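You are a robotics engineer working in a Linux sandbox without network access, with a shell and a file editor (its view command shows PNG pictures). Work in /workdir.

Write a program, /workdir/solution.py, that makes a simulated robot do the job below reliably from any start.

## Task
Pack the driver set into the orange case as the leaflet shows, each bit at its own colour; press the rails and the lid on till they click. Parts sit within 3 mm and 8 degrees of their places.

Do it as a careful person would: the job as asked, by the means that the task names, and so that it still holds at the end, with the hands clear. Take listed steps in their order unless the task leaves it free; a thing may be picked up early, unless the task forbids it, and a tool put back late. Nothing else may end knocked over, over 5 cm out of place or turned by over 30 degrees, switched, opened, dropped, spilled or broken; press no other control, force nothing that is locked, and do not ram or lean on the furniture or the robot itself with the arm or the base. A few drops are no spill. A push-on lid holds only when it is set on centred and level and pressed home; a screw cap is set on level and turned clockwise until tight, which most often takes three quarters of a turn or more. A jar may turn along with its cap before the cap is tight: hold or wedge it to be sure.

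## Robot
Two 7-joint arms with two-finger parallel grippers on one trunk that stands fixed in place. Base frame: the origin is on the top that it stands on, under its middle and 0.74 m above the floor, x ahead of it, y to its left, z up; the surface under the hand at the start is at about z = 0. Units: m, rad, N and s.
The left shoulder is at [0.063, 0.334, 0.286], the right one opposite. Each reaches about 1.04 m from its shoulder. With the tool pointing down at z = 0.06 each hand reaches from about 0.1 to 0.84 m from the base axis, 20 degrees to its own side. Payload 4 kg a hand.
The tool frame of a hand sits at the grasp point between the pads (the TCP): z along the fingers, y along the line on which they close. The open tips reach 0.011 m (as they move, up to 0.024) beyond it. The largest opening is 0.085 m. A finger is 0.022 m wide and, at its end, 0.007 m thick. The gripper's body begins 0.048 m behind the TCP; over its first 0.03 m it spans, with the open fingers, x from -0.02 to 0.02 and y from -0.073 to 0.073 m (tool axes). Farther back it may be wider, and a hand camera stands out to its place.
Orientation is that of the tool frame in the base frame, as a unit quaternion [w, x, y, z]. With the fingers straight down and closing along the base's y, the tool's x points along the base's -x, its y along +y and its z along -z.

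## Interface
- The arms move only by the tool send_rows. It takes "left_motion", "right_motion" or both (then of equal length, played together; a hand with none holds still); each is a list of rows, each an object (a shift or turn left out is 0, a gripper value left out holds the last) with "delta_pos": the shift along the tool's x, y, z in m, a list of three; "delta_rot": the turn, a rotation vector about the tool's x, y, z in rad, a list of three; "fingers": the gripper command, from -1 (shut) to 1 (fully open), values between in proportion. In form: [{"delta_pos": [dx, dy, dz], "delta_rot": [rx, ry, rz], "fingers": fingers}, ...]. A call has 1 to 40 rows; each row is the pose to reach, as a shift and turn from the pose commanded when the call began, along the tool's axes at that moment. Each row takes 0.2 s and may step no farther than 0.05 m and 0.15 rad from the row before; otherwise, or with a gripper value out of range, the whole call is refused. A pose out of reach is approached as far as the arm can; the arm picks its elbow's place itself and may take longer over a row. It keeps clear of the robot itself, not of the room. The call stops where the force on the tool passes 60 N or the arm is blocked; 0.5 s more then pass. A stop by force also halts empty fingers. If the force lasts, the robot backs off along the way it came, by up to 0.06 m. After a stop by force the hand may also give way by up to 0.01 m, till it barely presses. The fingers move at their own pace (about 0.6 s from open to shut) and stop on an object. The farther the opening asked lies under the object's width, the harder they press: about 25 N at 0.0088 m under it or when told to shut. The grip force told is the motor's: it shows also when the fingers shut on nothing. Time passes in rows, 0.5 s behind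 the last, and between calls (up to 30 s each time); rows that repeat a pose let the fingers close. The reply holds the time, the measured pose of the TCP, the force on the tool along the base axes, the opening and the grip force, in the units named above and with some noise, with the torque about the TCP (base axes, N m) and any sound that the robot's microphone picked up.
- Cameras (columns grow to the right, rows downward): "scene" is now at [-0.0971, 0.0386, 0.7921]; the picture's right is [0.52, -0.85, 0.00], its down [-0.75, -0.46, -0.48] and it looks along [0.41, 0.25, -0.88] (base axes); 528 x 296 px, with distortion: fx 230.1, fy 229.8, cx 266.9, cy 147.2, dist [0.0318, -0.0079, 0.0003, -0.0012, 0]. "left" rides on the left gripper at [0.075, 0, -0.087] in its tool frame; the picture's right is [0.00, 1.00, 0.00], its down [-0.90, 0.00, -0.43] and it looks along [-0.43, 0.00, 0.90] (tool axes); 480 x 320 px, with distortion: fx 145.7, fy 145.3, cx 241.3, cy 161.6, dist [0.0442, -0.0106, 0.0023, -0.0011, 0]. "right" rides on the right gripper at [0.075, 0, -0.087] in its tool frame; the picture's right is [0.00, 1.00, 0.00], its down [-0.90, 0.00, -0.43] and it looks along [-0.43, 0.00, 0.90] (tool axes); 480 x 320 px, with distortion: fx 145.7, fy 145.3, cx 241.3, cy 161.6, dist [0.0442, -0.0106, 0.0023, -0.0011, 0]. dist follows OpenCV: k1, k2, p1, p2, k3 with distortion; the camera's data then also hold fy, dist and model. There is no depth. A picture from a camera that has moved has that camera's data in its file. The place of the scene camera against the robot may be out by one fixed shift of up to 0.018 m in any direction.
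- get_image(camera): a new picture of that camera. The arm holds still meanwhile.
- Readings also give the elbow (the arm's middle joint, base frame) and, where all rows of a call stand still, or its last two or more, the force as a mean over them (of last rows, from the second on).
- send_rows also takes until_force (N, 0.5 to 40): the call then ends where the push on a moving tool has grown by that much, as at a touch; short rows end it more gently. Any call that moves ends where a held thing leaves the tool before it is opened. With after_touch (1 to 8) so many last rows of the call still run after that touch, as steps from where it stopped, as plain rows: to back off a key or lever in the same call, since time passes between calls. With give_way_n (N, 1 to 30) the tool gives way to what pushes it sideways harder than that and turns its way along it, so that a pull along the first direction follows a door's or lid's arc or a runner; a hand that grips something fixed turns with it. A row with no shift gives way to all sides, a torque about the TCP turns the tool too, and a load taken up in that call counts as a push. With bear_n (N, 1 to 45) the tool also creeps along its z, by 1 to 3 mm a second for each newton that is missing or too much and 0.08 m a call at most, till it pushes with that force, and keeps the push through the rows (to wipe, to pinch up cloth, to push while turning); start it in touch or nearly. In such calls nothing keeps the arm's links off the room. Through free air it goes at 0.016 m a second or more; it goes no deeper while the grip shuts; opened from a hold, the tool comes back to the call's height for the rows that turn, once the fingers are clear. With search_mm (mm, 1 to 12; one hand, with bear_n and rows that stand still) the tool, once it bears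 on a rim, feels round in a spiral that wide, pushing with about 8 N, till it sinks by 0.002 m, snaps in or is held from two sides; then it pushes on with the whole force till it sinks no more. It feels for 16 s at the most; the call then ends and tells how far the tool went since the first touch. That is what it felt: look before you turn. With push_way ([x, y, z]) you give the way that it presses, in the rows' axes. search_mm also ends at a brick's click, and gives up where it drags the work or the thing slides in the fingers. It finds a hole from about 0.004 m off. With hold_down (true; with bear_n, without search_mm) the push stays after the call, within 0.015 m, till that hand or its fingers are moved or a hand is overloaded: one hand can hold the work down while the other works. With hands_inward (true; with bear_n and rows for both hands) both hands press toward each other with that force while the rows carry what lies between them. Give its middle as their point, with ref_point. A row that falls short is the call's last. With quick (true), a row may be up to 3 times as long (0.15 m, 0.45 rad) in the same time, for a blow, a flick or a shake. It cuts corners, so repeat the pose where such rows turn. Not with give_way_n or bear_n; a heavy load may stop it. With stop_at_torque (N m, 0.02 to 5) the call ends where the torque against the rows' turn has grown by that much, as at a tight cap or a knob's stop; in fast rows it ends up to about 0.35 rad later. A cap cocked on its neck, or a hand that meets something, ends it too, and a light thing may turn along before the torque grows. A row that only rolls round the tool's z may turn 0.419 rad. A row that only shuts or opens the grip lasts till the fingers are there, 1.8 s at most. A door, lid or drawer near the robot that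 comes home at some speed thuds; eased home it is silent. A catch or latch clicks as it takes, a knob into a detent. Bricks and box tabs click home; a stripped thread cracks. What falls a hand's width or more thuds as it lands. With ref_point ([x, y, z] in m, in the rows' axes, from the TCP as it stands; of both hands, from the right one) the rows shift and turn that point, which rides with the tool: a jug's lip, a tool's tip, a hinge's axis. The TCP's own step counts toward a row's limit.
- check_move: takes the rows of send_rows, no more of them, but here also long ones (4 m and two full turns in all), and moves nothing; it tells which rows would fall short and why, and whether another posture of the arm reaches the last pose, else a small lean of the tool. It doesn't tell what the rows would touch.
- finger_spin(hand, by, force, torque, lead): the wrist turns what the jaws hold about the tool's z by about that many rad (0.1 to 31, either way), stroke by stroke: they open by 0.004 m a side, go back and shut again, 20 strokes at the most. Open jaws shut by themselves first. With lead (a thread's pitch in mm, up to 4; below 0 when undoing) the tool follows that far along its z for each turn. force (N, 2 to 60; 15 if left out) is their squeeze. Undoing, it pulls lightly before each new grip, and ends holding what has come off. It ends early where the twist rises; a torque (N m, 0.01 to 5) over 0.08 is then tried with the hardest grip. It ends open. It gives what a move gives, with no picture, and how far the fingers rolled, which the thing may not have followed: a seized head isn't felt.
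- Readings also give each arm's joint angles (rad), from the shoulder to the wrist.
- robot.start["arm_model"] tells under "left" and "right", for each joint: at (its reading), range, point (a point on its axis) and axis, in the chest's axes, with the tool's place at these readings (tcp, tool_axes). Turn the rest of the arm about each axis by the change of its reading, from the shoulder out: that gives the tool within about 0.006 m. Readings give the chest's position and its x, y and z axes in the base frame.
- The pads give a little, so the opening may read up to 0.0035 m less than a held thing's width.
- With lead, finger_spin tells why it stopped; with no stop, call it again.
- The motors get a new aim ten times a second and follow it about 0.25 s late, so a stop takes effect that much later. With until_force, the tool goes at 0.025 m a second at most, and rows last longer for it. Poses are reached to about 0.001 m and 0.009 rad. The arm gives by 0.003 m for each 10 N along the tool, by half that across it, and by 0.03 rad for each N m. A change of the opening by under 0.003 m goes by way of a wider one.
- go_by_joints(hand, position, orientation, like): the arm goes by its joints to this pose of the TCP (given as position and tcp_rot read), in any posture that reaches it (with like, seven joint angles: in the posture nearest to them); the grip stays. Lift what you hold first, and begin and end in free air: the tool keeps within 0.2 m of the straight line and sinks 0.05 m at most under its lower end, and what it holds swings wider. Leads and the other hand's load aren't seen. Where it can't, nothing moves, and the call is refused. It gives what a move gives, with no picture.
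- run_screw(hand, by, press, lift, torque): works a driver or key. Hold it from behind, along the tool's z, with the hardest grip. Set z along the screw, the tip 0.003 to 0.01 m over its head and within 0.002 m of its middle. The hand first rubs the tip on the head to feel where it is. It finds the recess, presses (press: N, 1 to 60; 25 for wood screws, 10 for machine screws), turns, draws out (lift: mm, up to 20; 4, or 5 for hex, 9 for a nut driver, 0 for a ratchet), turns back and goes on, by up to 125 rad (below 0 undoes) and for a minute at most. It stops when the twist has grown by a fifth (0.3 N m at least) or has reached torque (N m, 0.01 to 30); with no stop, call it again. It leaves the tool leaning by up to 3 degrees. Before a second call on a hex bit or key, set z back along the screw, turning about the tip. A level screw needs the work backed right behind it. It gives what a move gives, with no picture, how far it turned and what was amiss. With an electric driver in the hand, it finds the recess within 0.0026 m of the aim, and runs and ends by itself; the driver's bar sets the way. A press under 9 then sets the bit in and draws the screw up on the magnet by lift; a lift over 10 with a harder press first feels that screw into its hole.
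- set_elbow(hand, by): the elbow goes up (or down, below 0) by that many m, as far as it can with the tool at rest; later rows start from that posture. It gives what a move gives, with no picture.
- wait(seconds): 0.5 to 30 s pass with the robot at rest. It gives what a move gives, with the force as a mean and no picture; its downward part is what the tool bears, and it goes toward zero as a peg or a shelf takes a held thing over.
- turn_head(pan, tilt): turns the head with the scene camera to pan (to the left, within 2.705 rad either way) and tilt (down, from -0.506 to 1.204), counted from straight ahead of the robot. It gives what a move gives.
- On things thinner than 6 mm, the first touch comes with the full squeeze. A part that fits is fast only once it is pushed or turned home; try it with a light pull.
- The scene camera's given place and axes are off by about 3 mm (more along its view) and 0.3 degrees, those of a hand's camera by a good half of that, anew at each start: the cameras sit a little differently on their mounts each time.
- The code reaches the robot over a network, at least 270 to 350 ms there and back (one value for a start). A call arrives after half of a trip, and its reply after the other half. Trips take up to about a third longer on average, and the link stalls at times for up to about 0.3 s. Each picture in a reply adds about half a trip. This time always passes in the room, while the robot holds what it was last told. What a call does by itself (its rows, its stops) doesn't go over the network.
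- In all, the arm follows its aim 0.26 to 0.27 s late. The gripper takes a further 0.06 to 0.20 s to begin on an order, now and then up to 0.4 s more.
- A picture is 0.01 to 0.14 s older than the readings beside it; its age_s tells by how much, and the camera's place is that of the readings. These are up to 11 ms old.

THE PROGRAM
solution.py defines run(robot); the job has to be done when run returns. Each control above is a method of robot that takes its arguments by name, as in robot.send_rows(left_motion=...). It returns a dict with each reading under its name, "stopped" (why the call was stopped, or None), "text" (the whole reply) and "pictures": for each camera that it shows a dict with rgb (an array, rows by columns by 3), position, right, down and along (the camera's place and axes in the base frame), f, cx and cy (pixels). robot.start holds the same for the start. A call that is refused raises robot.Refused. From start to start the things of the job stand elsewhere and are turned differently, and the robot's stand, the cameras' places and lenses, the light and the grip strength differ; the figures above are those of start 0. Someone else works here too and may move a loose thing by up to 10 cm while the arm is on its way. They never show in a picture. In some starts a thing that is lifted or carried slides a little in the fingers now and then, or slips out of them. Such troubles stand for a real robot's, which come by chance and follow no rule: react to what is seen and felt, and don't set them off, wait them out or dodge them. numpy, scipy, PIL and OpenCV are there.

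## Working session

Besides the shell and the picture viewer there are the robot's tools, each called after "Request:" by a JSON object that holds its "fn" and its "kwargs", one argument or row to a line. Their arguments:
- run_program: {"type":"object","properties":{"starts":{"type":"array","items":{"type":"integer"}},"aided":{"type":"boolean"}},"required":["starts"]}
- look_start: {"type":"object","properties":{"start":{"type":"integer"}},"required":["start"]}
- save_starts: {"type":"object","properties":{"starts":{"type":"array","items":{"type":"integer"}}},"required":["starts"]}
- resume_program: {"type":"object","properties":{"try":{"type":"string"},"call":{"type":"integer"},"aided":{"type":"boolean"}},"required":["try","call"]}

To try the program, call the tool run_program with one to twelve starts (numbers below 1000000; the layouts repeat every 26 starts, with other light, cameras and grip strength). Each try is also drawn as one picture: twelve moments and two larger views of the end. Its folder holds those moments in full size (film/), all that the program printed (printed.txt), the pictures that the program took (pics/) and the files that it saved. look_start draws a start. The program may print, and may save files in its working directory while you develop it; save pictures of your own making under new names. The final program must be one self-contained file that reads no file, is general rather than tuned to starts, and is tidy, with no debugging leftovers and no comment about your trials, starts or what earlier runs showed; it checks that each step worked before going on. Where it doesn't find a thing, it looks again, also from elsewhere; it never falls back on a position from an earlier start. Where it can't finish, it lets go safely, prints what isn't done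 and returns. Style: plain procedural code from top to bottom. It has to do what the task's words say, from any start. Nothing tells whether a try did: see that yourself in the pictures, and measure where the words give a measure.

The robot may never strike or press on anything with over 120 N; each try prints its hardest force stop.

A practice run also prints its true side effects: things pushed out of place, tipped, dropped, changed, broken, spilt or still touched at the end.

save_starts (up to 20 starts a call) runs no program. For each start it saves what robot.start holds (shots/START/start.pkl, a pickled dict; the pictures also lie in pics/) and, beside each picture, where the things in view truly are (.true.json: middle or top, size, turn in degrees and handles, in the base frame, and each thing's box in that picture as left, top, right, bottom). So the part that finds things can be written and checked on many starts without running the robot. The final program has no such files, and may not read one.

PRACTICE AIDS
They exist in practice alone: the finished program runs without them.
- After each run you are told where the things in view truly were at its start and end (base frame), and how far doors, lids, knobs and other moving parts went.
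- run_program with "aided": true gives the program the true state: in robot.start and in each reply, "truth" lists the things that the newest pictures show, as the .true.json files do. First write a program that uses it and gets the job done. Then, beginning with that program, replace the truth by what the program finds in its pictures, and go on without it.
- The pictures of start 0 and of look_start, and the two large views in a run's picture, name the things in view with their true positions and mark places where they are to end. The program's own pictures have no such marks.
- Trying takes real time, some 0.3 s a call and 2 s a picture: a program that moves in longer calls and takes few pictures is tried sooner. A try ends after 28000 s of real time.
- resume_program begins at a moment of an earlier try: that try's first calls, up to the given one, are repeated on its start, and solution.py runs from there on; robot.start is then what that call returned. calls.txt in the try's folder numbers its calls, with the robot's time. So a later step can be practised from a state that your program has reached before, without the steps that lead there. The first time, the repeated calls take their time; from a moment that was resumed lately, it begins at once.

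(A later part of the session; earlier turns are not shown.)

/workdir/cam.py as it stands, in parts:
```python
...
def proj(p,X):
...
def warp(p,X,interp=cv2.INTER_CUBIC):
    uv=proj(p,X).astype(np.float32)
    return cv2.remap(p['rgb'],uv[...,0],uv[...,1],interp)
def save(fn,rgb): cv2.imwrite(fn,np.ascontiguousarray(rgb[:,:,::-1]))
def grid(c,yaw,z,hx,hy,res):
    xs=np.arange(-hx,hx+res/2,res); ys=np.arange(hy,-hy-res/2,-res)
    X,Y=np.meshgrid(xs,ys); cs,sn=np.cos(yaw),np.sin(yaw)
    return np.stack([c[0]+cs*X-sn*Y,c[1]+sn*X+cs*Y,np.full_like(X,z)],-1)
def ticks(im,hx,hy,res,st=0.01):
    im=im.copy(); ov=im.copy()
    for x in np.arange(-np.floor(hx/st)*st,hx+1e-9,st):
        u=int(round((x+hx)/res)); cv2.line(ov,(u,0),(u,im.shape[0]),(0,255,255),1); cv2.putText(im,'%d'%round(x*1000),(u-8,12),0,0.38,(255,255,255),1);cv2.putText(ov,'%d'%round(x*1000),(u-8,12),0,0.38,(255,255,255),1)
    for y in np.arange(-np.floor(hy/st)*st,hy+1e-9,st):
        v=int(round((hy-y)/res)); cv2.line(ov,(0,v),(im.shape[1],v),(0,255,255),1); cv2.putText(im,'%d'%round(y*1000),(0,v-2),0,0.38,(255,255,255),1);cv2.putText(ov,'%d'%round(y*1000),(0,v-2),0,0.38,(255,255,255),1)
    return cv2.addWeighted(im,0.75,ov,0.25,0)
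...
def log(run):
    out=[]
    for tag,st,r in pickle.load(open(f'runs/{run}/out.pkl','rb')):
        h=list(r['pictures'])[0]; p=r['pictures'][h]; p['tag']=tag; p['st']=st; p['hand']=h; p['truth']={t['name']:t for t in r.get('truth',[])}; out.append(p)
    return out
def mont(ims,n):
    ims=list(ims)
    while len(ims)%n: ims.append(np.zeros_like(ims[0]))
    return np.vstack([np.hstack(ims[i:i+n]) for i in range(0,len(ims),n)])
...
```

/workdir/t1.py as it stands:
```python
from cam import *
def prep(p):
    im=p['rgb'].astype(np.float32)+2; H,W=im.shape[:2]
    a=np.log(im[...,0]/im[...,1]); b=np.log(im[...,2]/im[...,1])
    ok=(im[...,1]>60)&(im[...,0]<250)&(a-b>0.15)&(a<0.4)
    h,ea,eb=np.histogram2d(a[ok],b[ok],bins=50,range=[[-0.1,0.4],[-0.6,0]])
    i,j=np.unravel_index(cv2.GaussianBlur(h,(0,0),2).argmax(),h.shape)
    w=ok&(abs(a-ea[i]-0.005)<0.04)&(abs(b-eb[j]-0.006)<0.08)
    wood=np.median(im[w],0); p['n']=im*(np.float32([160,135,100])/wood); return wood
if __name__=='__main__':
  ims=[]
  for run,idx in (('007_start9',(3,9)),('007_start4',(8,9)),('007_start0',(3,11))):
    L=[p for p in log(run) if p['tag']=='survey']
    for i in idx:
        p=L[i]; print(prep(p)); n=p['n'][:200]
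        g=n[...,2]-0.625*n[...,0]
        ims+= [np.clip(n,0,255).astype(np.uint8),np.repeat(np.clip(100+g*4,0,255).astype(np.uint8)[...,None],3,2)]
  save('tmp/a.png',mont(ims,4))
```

View /workdir/tmp/a.png

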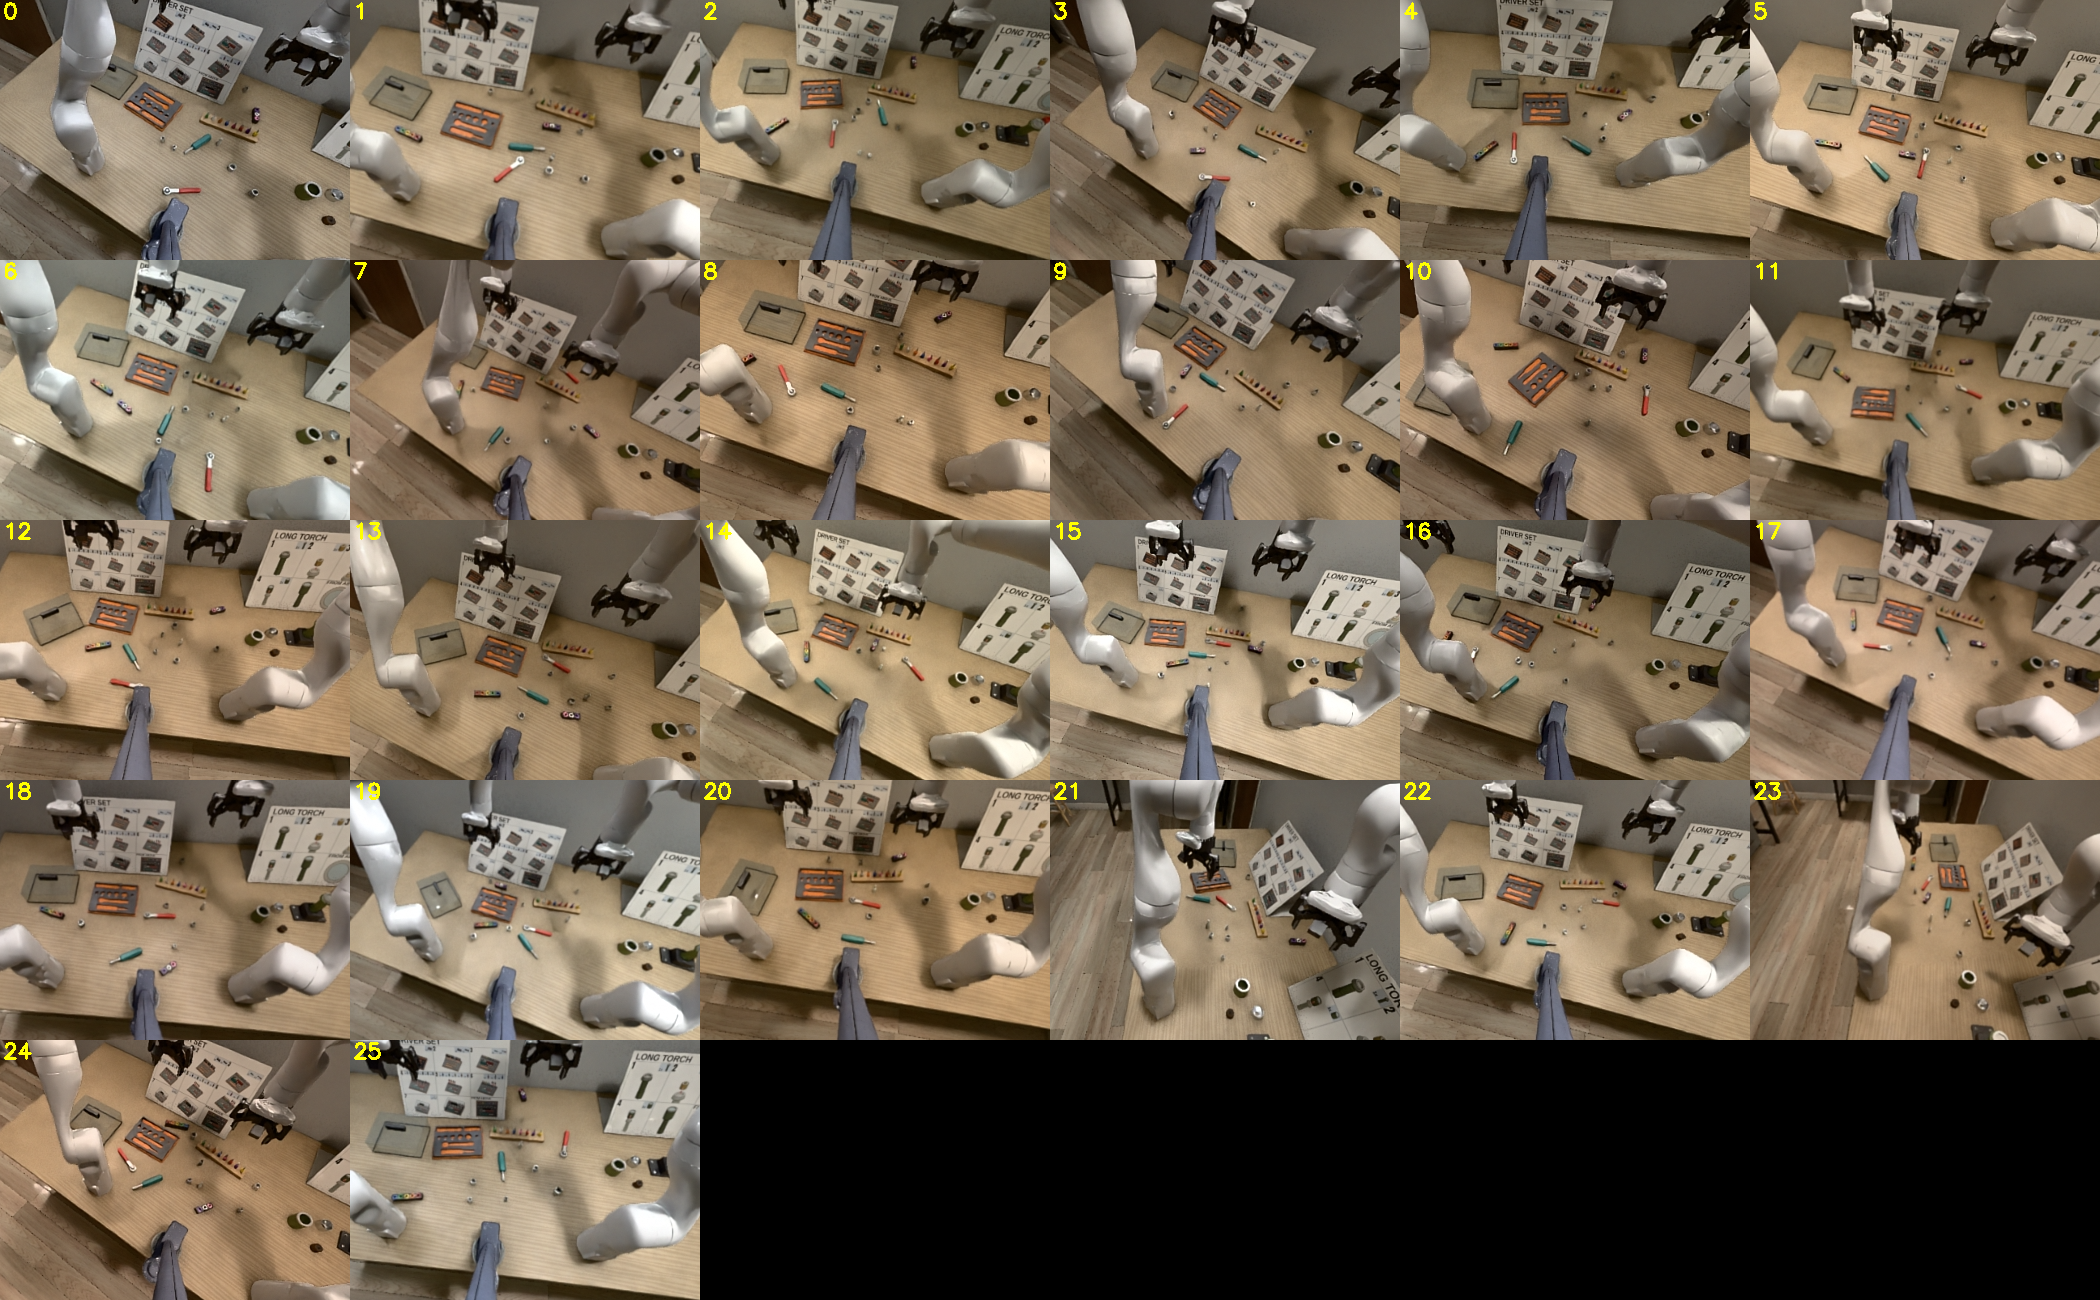

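View /workdir/runs/009_start1/film.png

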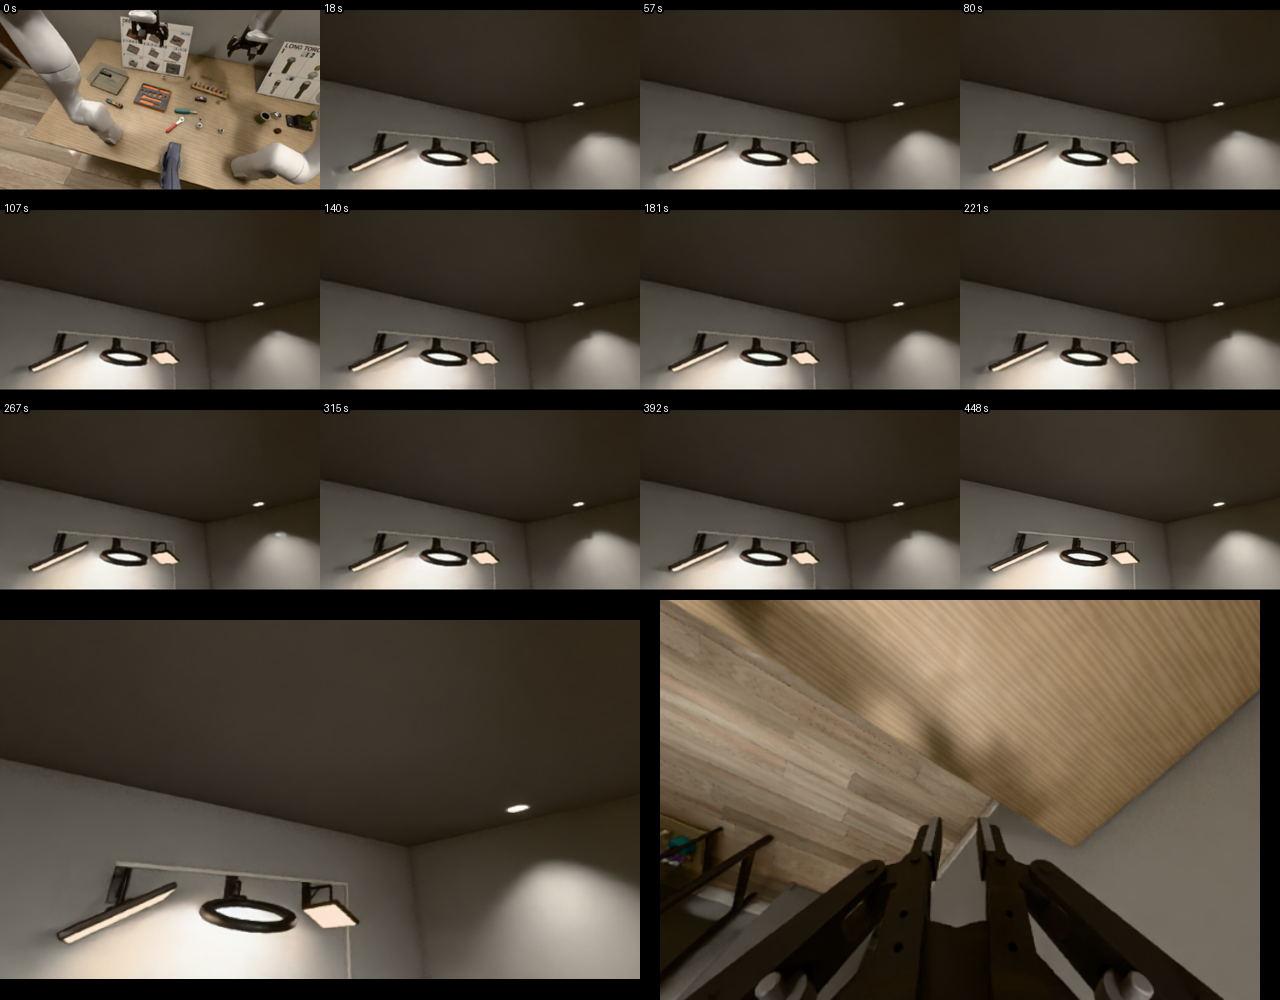

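```bash
cd /workdir && cat > t2.py <<'E'
from t1 import *
ims=[]
for run in ('009_start1','009_start6','009_start13','009_start18'):
    L=log(run)
    for tag in ('look','hover'):
        for n in ['eight millimetre socket','ten millimetre socket','fourteen millimetre socket','seventeen millimetre socket','extension bar','white collar bit']:
            P=[p for p in L if p['tag']==tag+':'+n and n in p['truth']]
            if not P: ims.append(np.zeros((160,160,3),np.uint8)); continue
            p=P[0]; prep(p); uv=proj(p,[p['truth'][n]['centre']])[0]
            c=cv2.getRectSubPix(np.clip(p['n'],0,255).astype(np.uint8),(54,54),tuple(uv)); ims.append(cv2.resize(c,(160,160),interpolation=cv2.INTER_CUBIC))
a=mont(ims,12)
L=[p for p in log('007_start4') if p['tag']=='survey']
b=mont([p['rgb'] for p in L[:12]],4)
save('tmp/a.png',np.vstack([a,b]))
E
python3 t2.py; grep -n "survey\|cal" runs/007_start4/solution.py | head
```

```text
54:            go(robot,'left',[x,y,0.22],-np.pi/2); show('left'); snap(robot,'left','survey')
58:        go(robot,'left',[c[0]+d*np.cos(y),c[1]+d*np.sin(y),z],y); show('left'); note(robot.wait(seconds=1)); show('left'); snap(robot,'left','cal')
66:            go(robot,'right',[x,y,0.22],np.pi/2); show('right'); snap(robot,'right','survey')
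```

View /workdir/tmp/a.png

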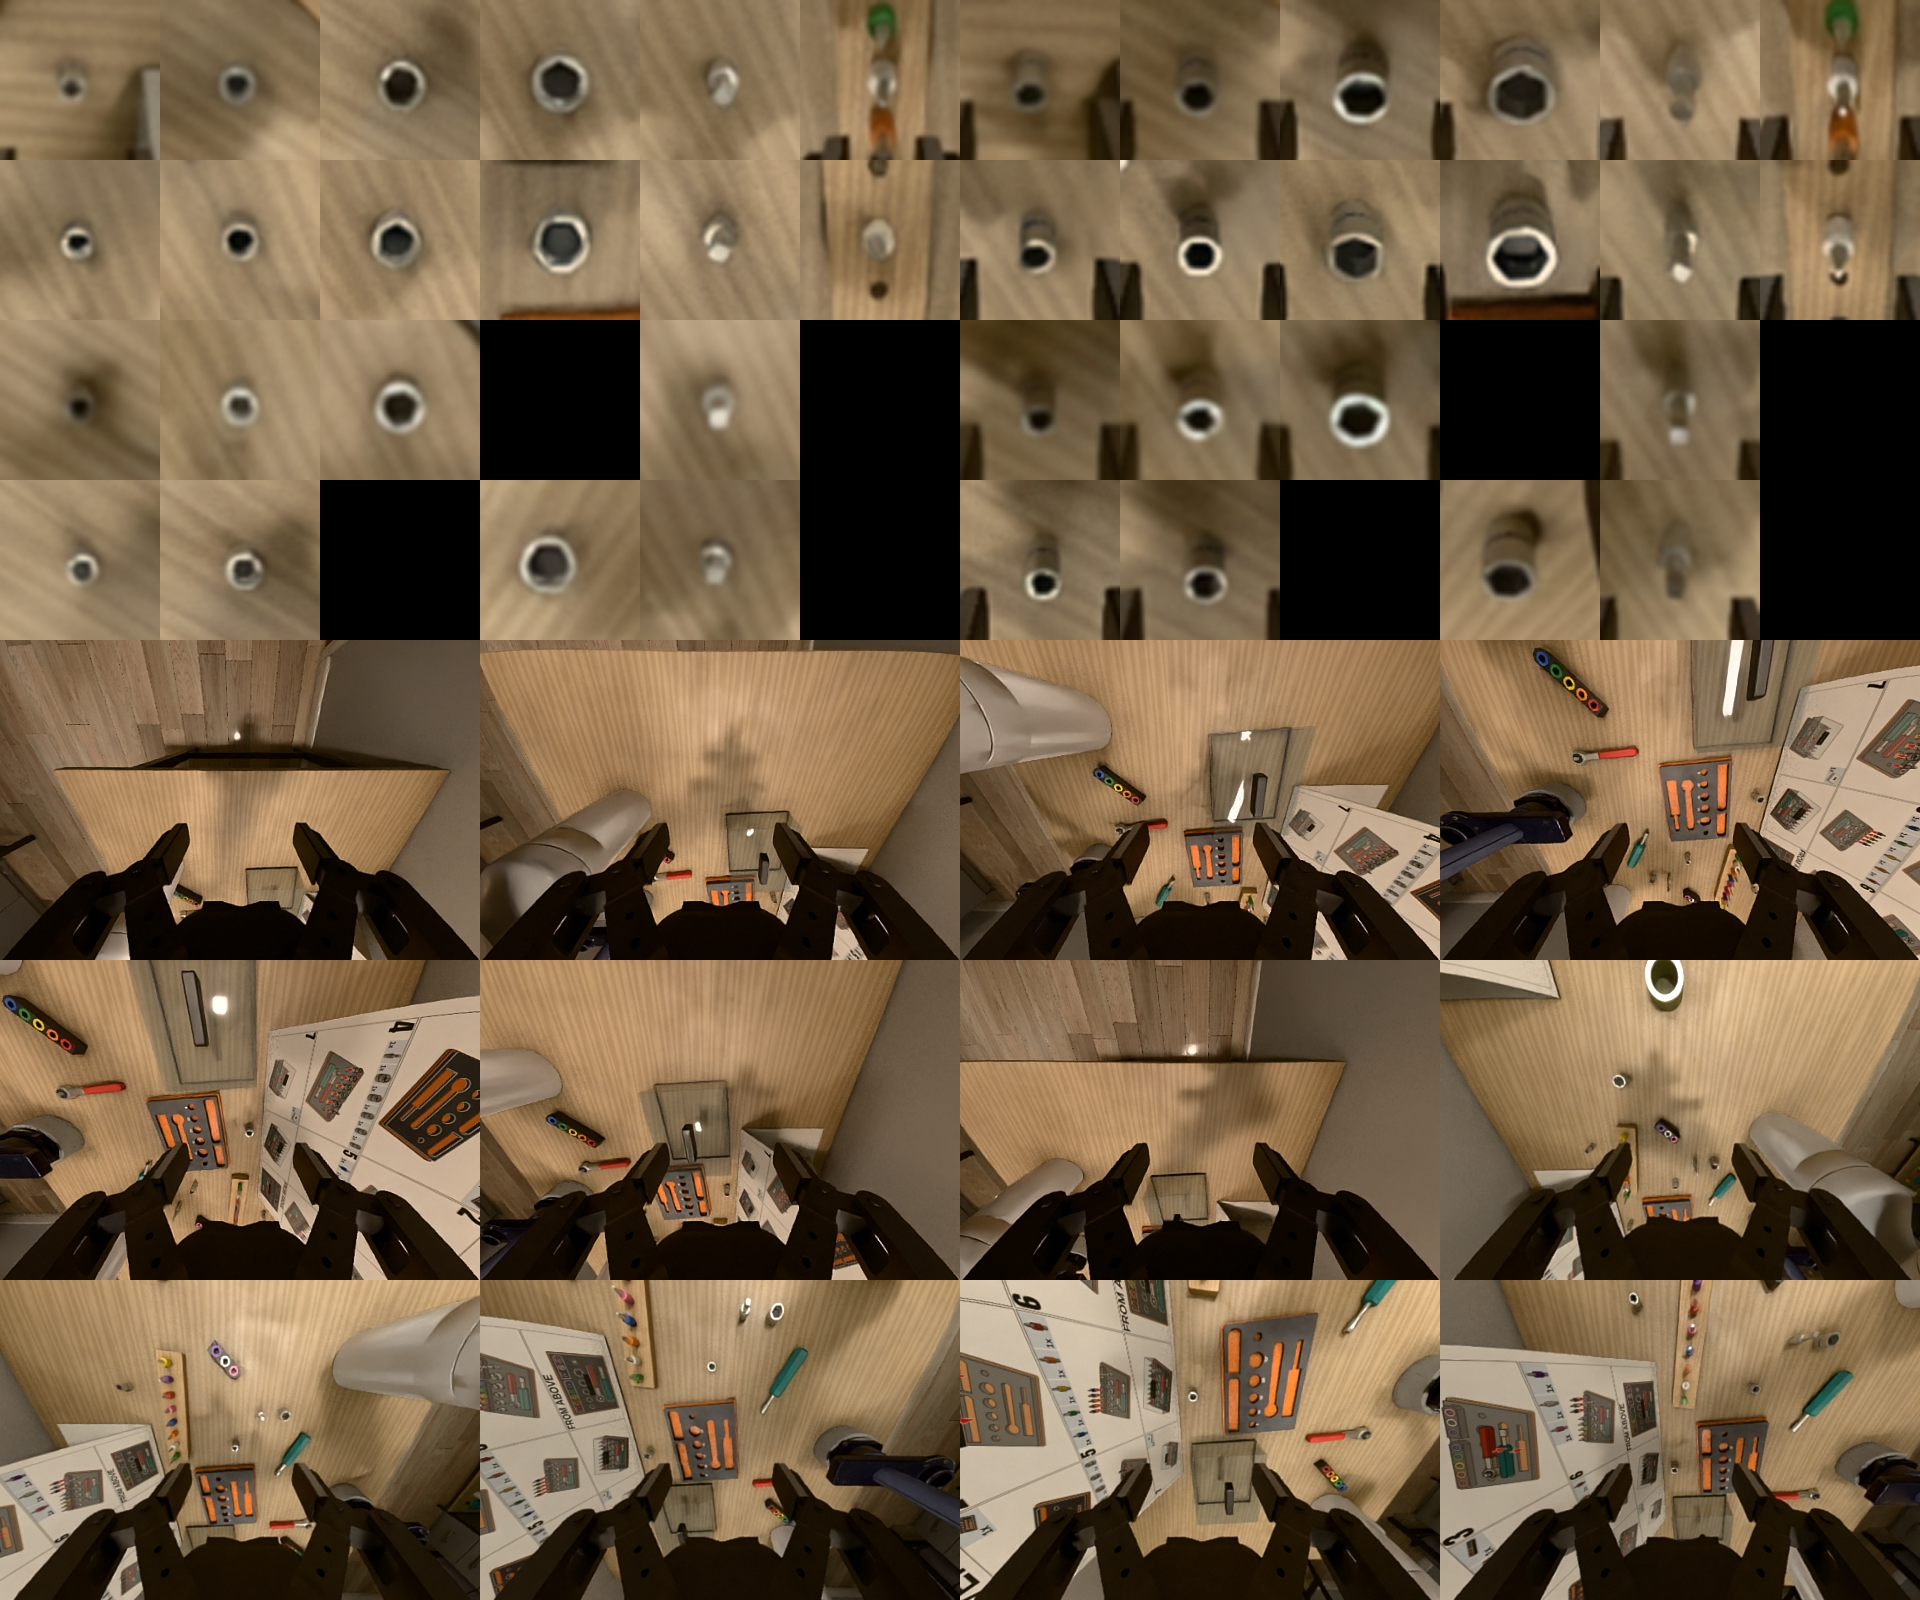

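```bash
mkdir -p /workdir/src && cd /workdir && cat > t3.py <<'E'
from t1 import *
L=[p for p in log('007_start0') if p['tag']=='cal']
c=L[0]['truth']['orange driver case']; print(c)
ims=[]
for p in L:
    prep(p); p['rgb']=np.clip(p['n'],0,255).astype(np.uint8)
    a=np.radians(c['yaw']); e=np.array(p['position'])-[*c['centre'][:2],0]; print(np.cos(a)*e[0]+np.sin(a)*e[1],-np.sin(a)*e[0]+np.cos(a)*e[1],e[2])
    im=warp(p,grid(c['centre'],a,0.02,0.112,0.088,0.00025)); ims.append(ticks(im,0.112,0.088,0.00025))
    f=lambda x,y: im[int((88-y)*4),int((x+112)*4)]
    print(f(-80,-40),f(80,-40),f(-36,54),f(0,-19),f(-30,-52))
save('tmp/a.png',mont(ims,2)); print({k:v for k,v in L[0].items() if k not in ('rgb','n','truth','st')})
E
python3 t3.py
```

```text
{'name': 'orange driver case', 'centre': [0.382, 0.263, 0.01], 'size': [0.196, 0.15, 0.02], 'yaw': 84.0, 'tilt': 0, 'foot_top_z': [0.0, 0.02]}
-0.032930328778477076 -0.01100242912003551 0.1681
[97 96 89] [67 65 62] [188  99  37] [188  98  37] [215 123  66]
0.0096886449634032 -0.03286731140165137 0.2077
[94 92 87] [72 71 68] [208 119  61] [210 122  68] [226 136  82]
0.03449528154581682 0.010463056488179218 0.1677
[79 78 73] [62 63 61] [195 112  66] [157  87  43] [184 103  56]
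-0.00996579554049508 0.034547545777450644 0.1467
[90 88 83] [23  9  3] [242 146  90] [152  77  17] [184 101  45]
{'position': array([0.3895, 0.2291, 0.1681]), 'right': array([-9.806e-01, -1.965e-01,  1.000e-04]), 'down': array([-0.1774,  0.8859,  0.4287]), 'along': array([-0.0843,  0.4203, -0.9035]), 'f': 145.7, 'cx': 241.3, 'cy': 161.6, 'fy': 145.3, 'dist': array([ 0.0442, -0.0106,  0.0023, -0.0011,  0.    ]), 'model': 'radial', 'age_s': 0.039, 'tag': 'cal', 'hand': 'left'}
```

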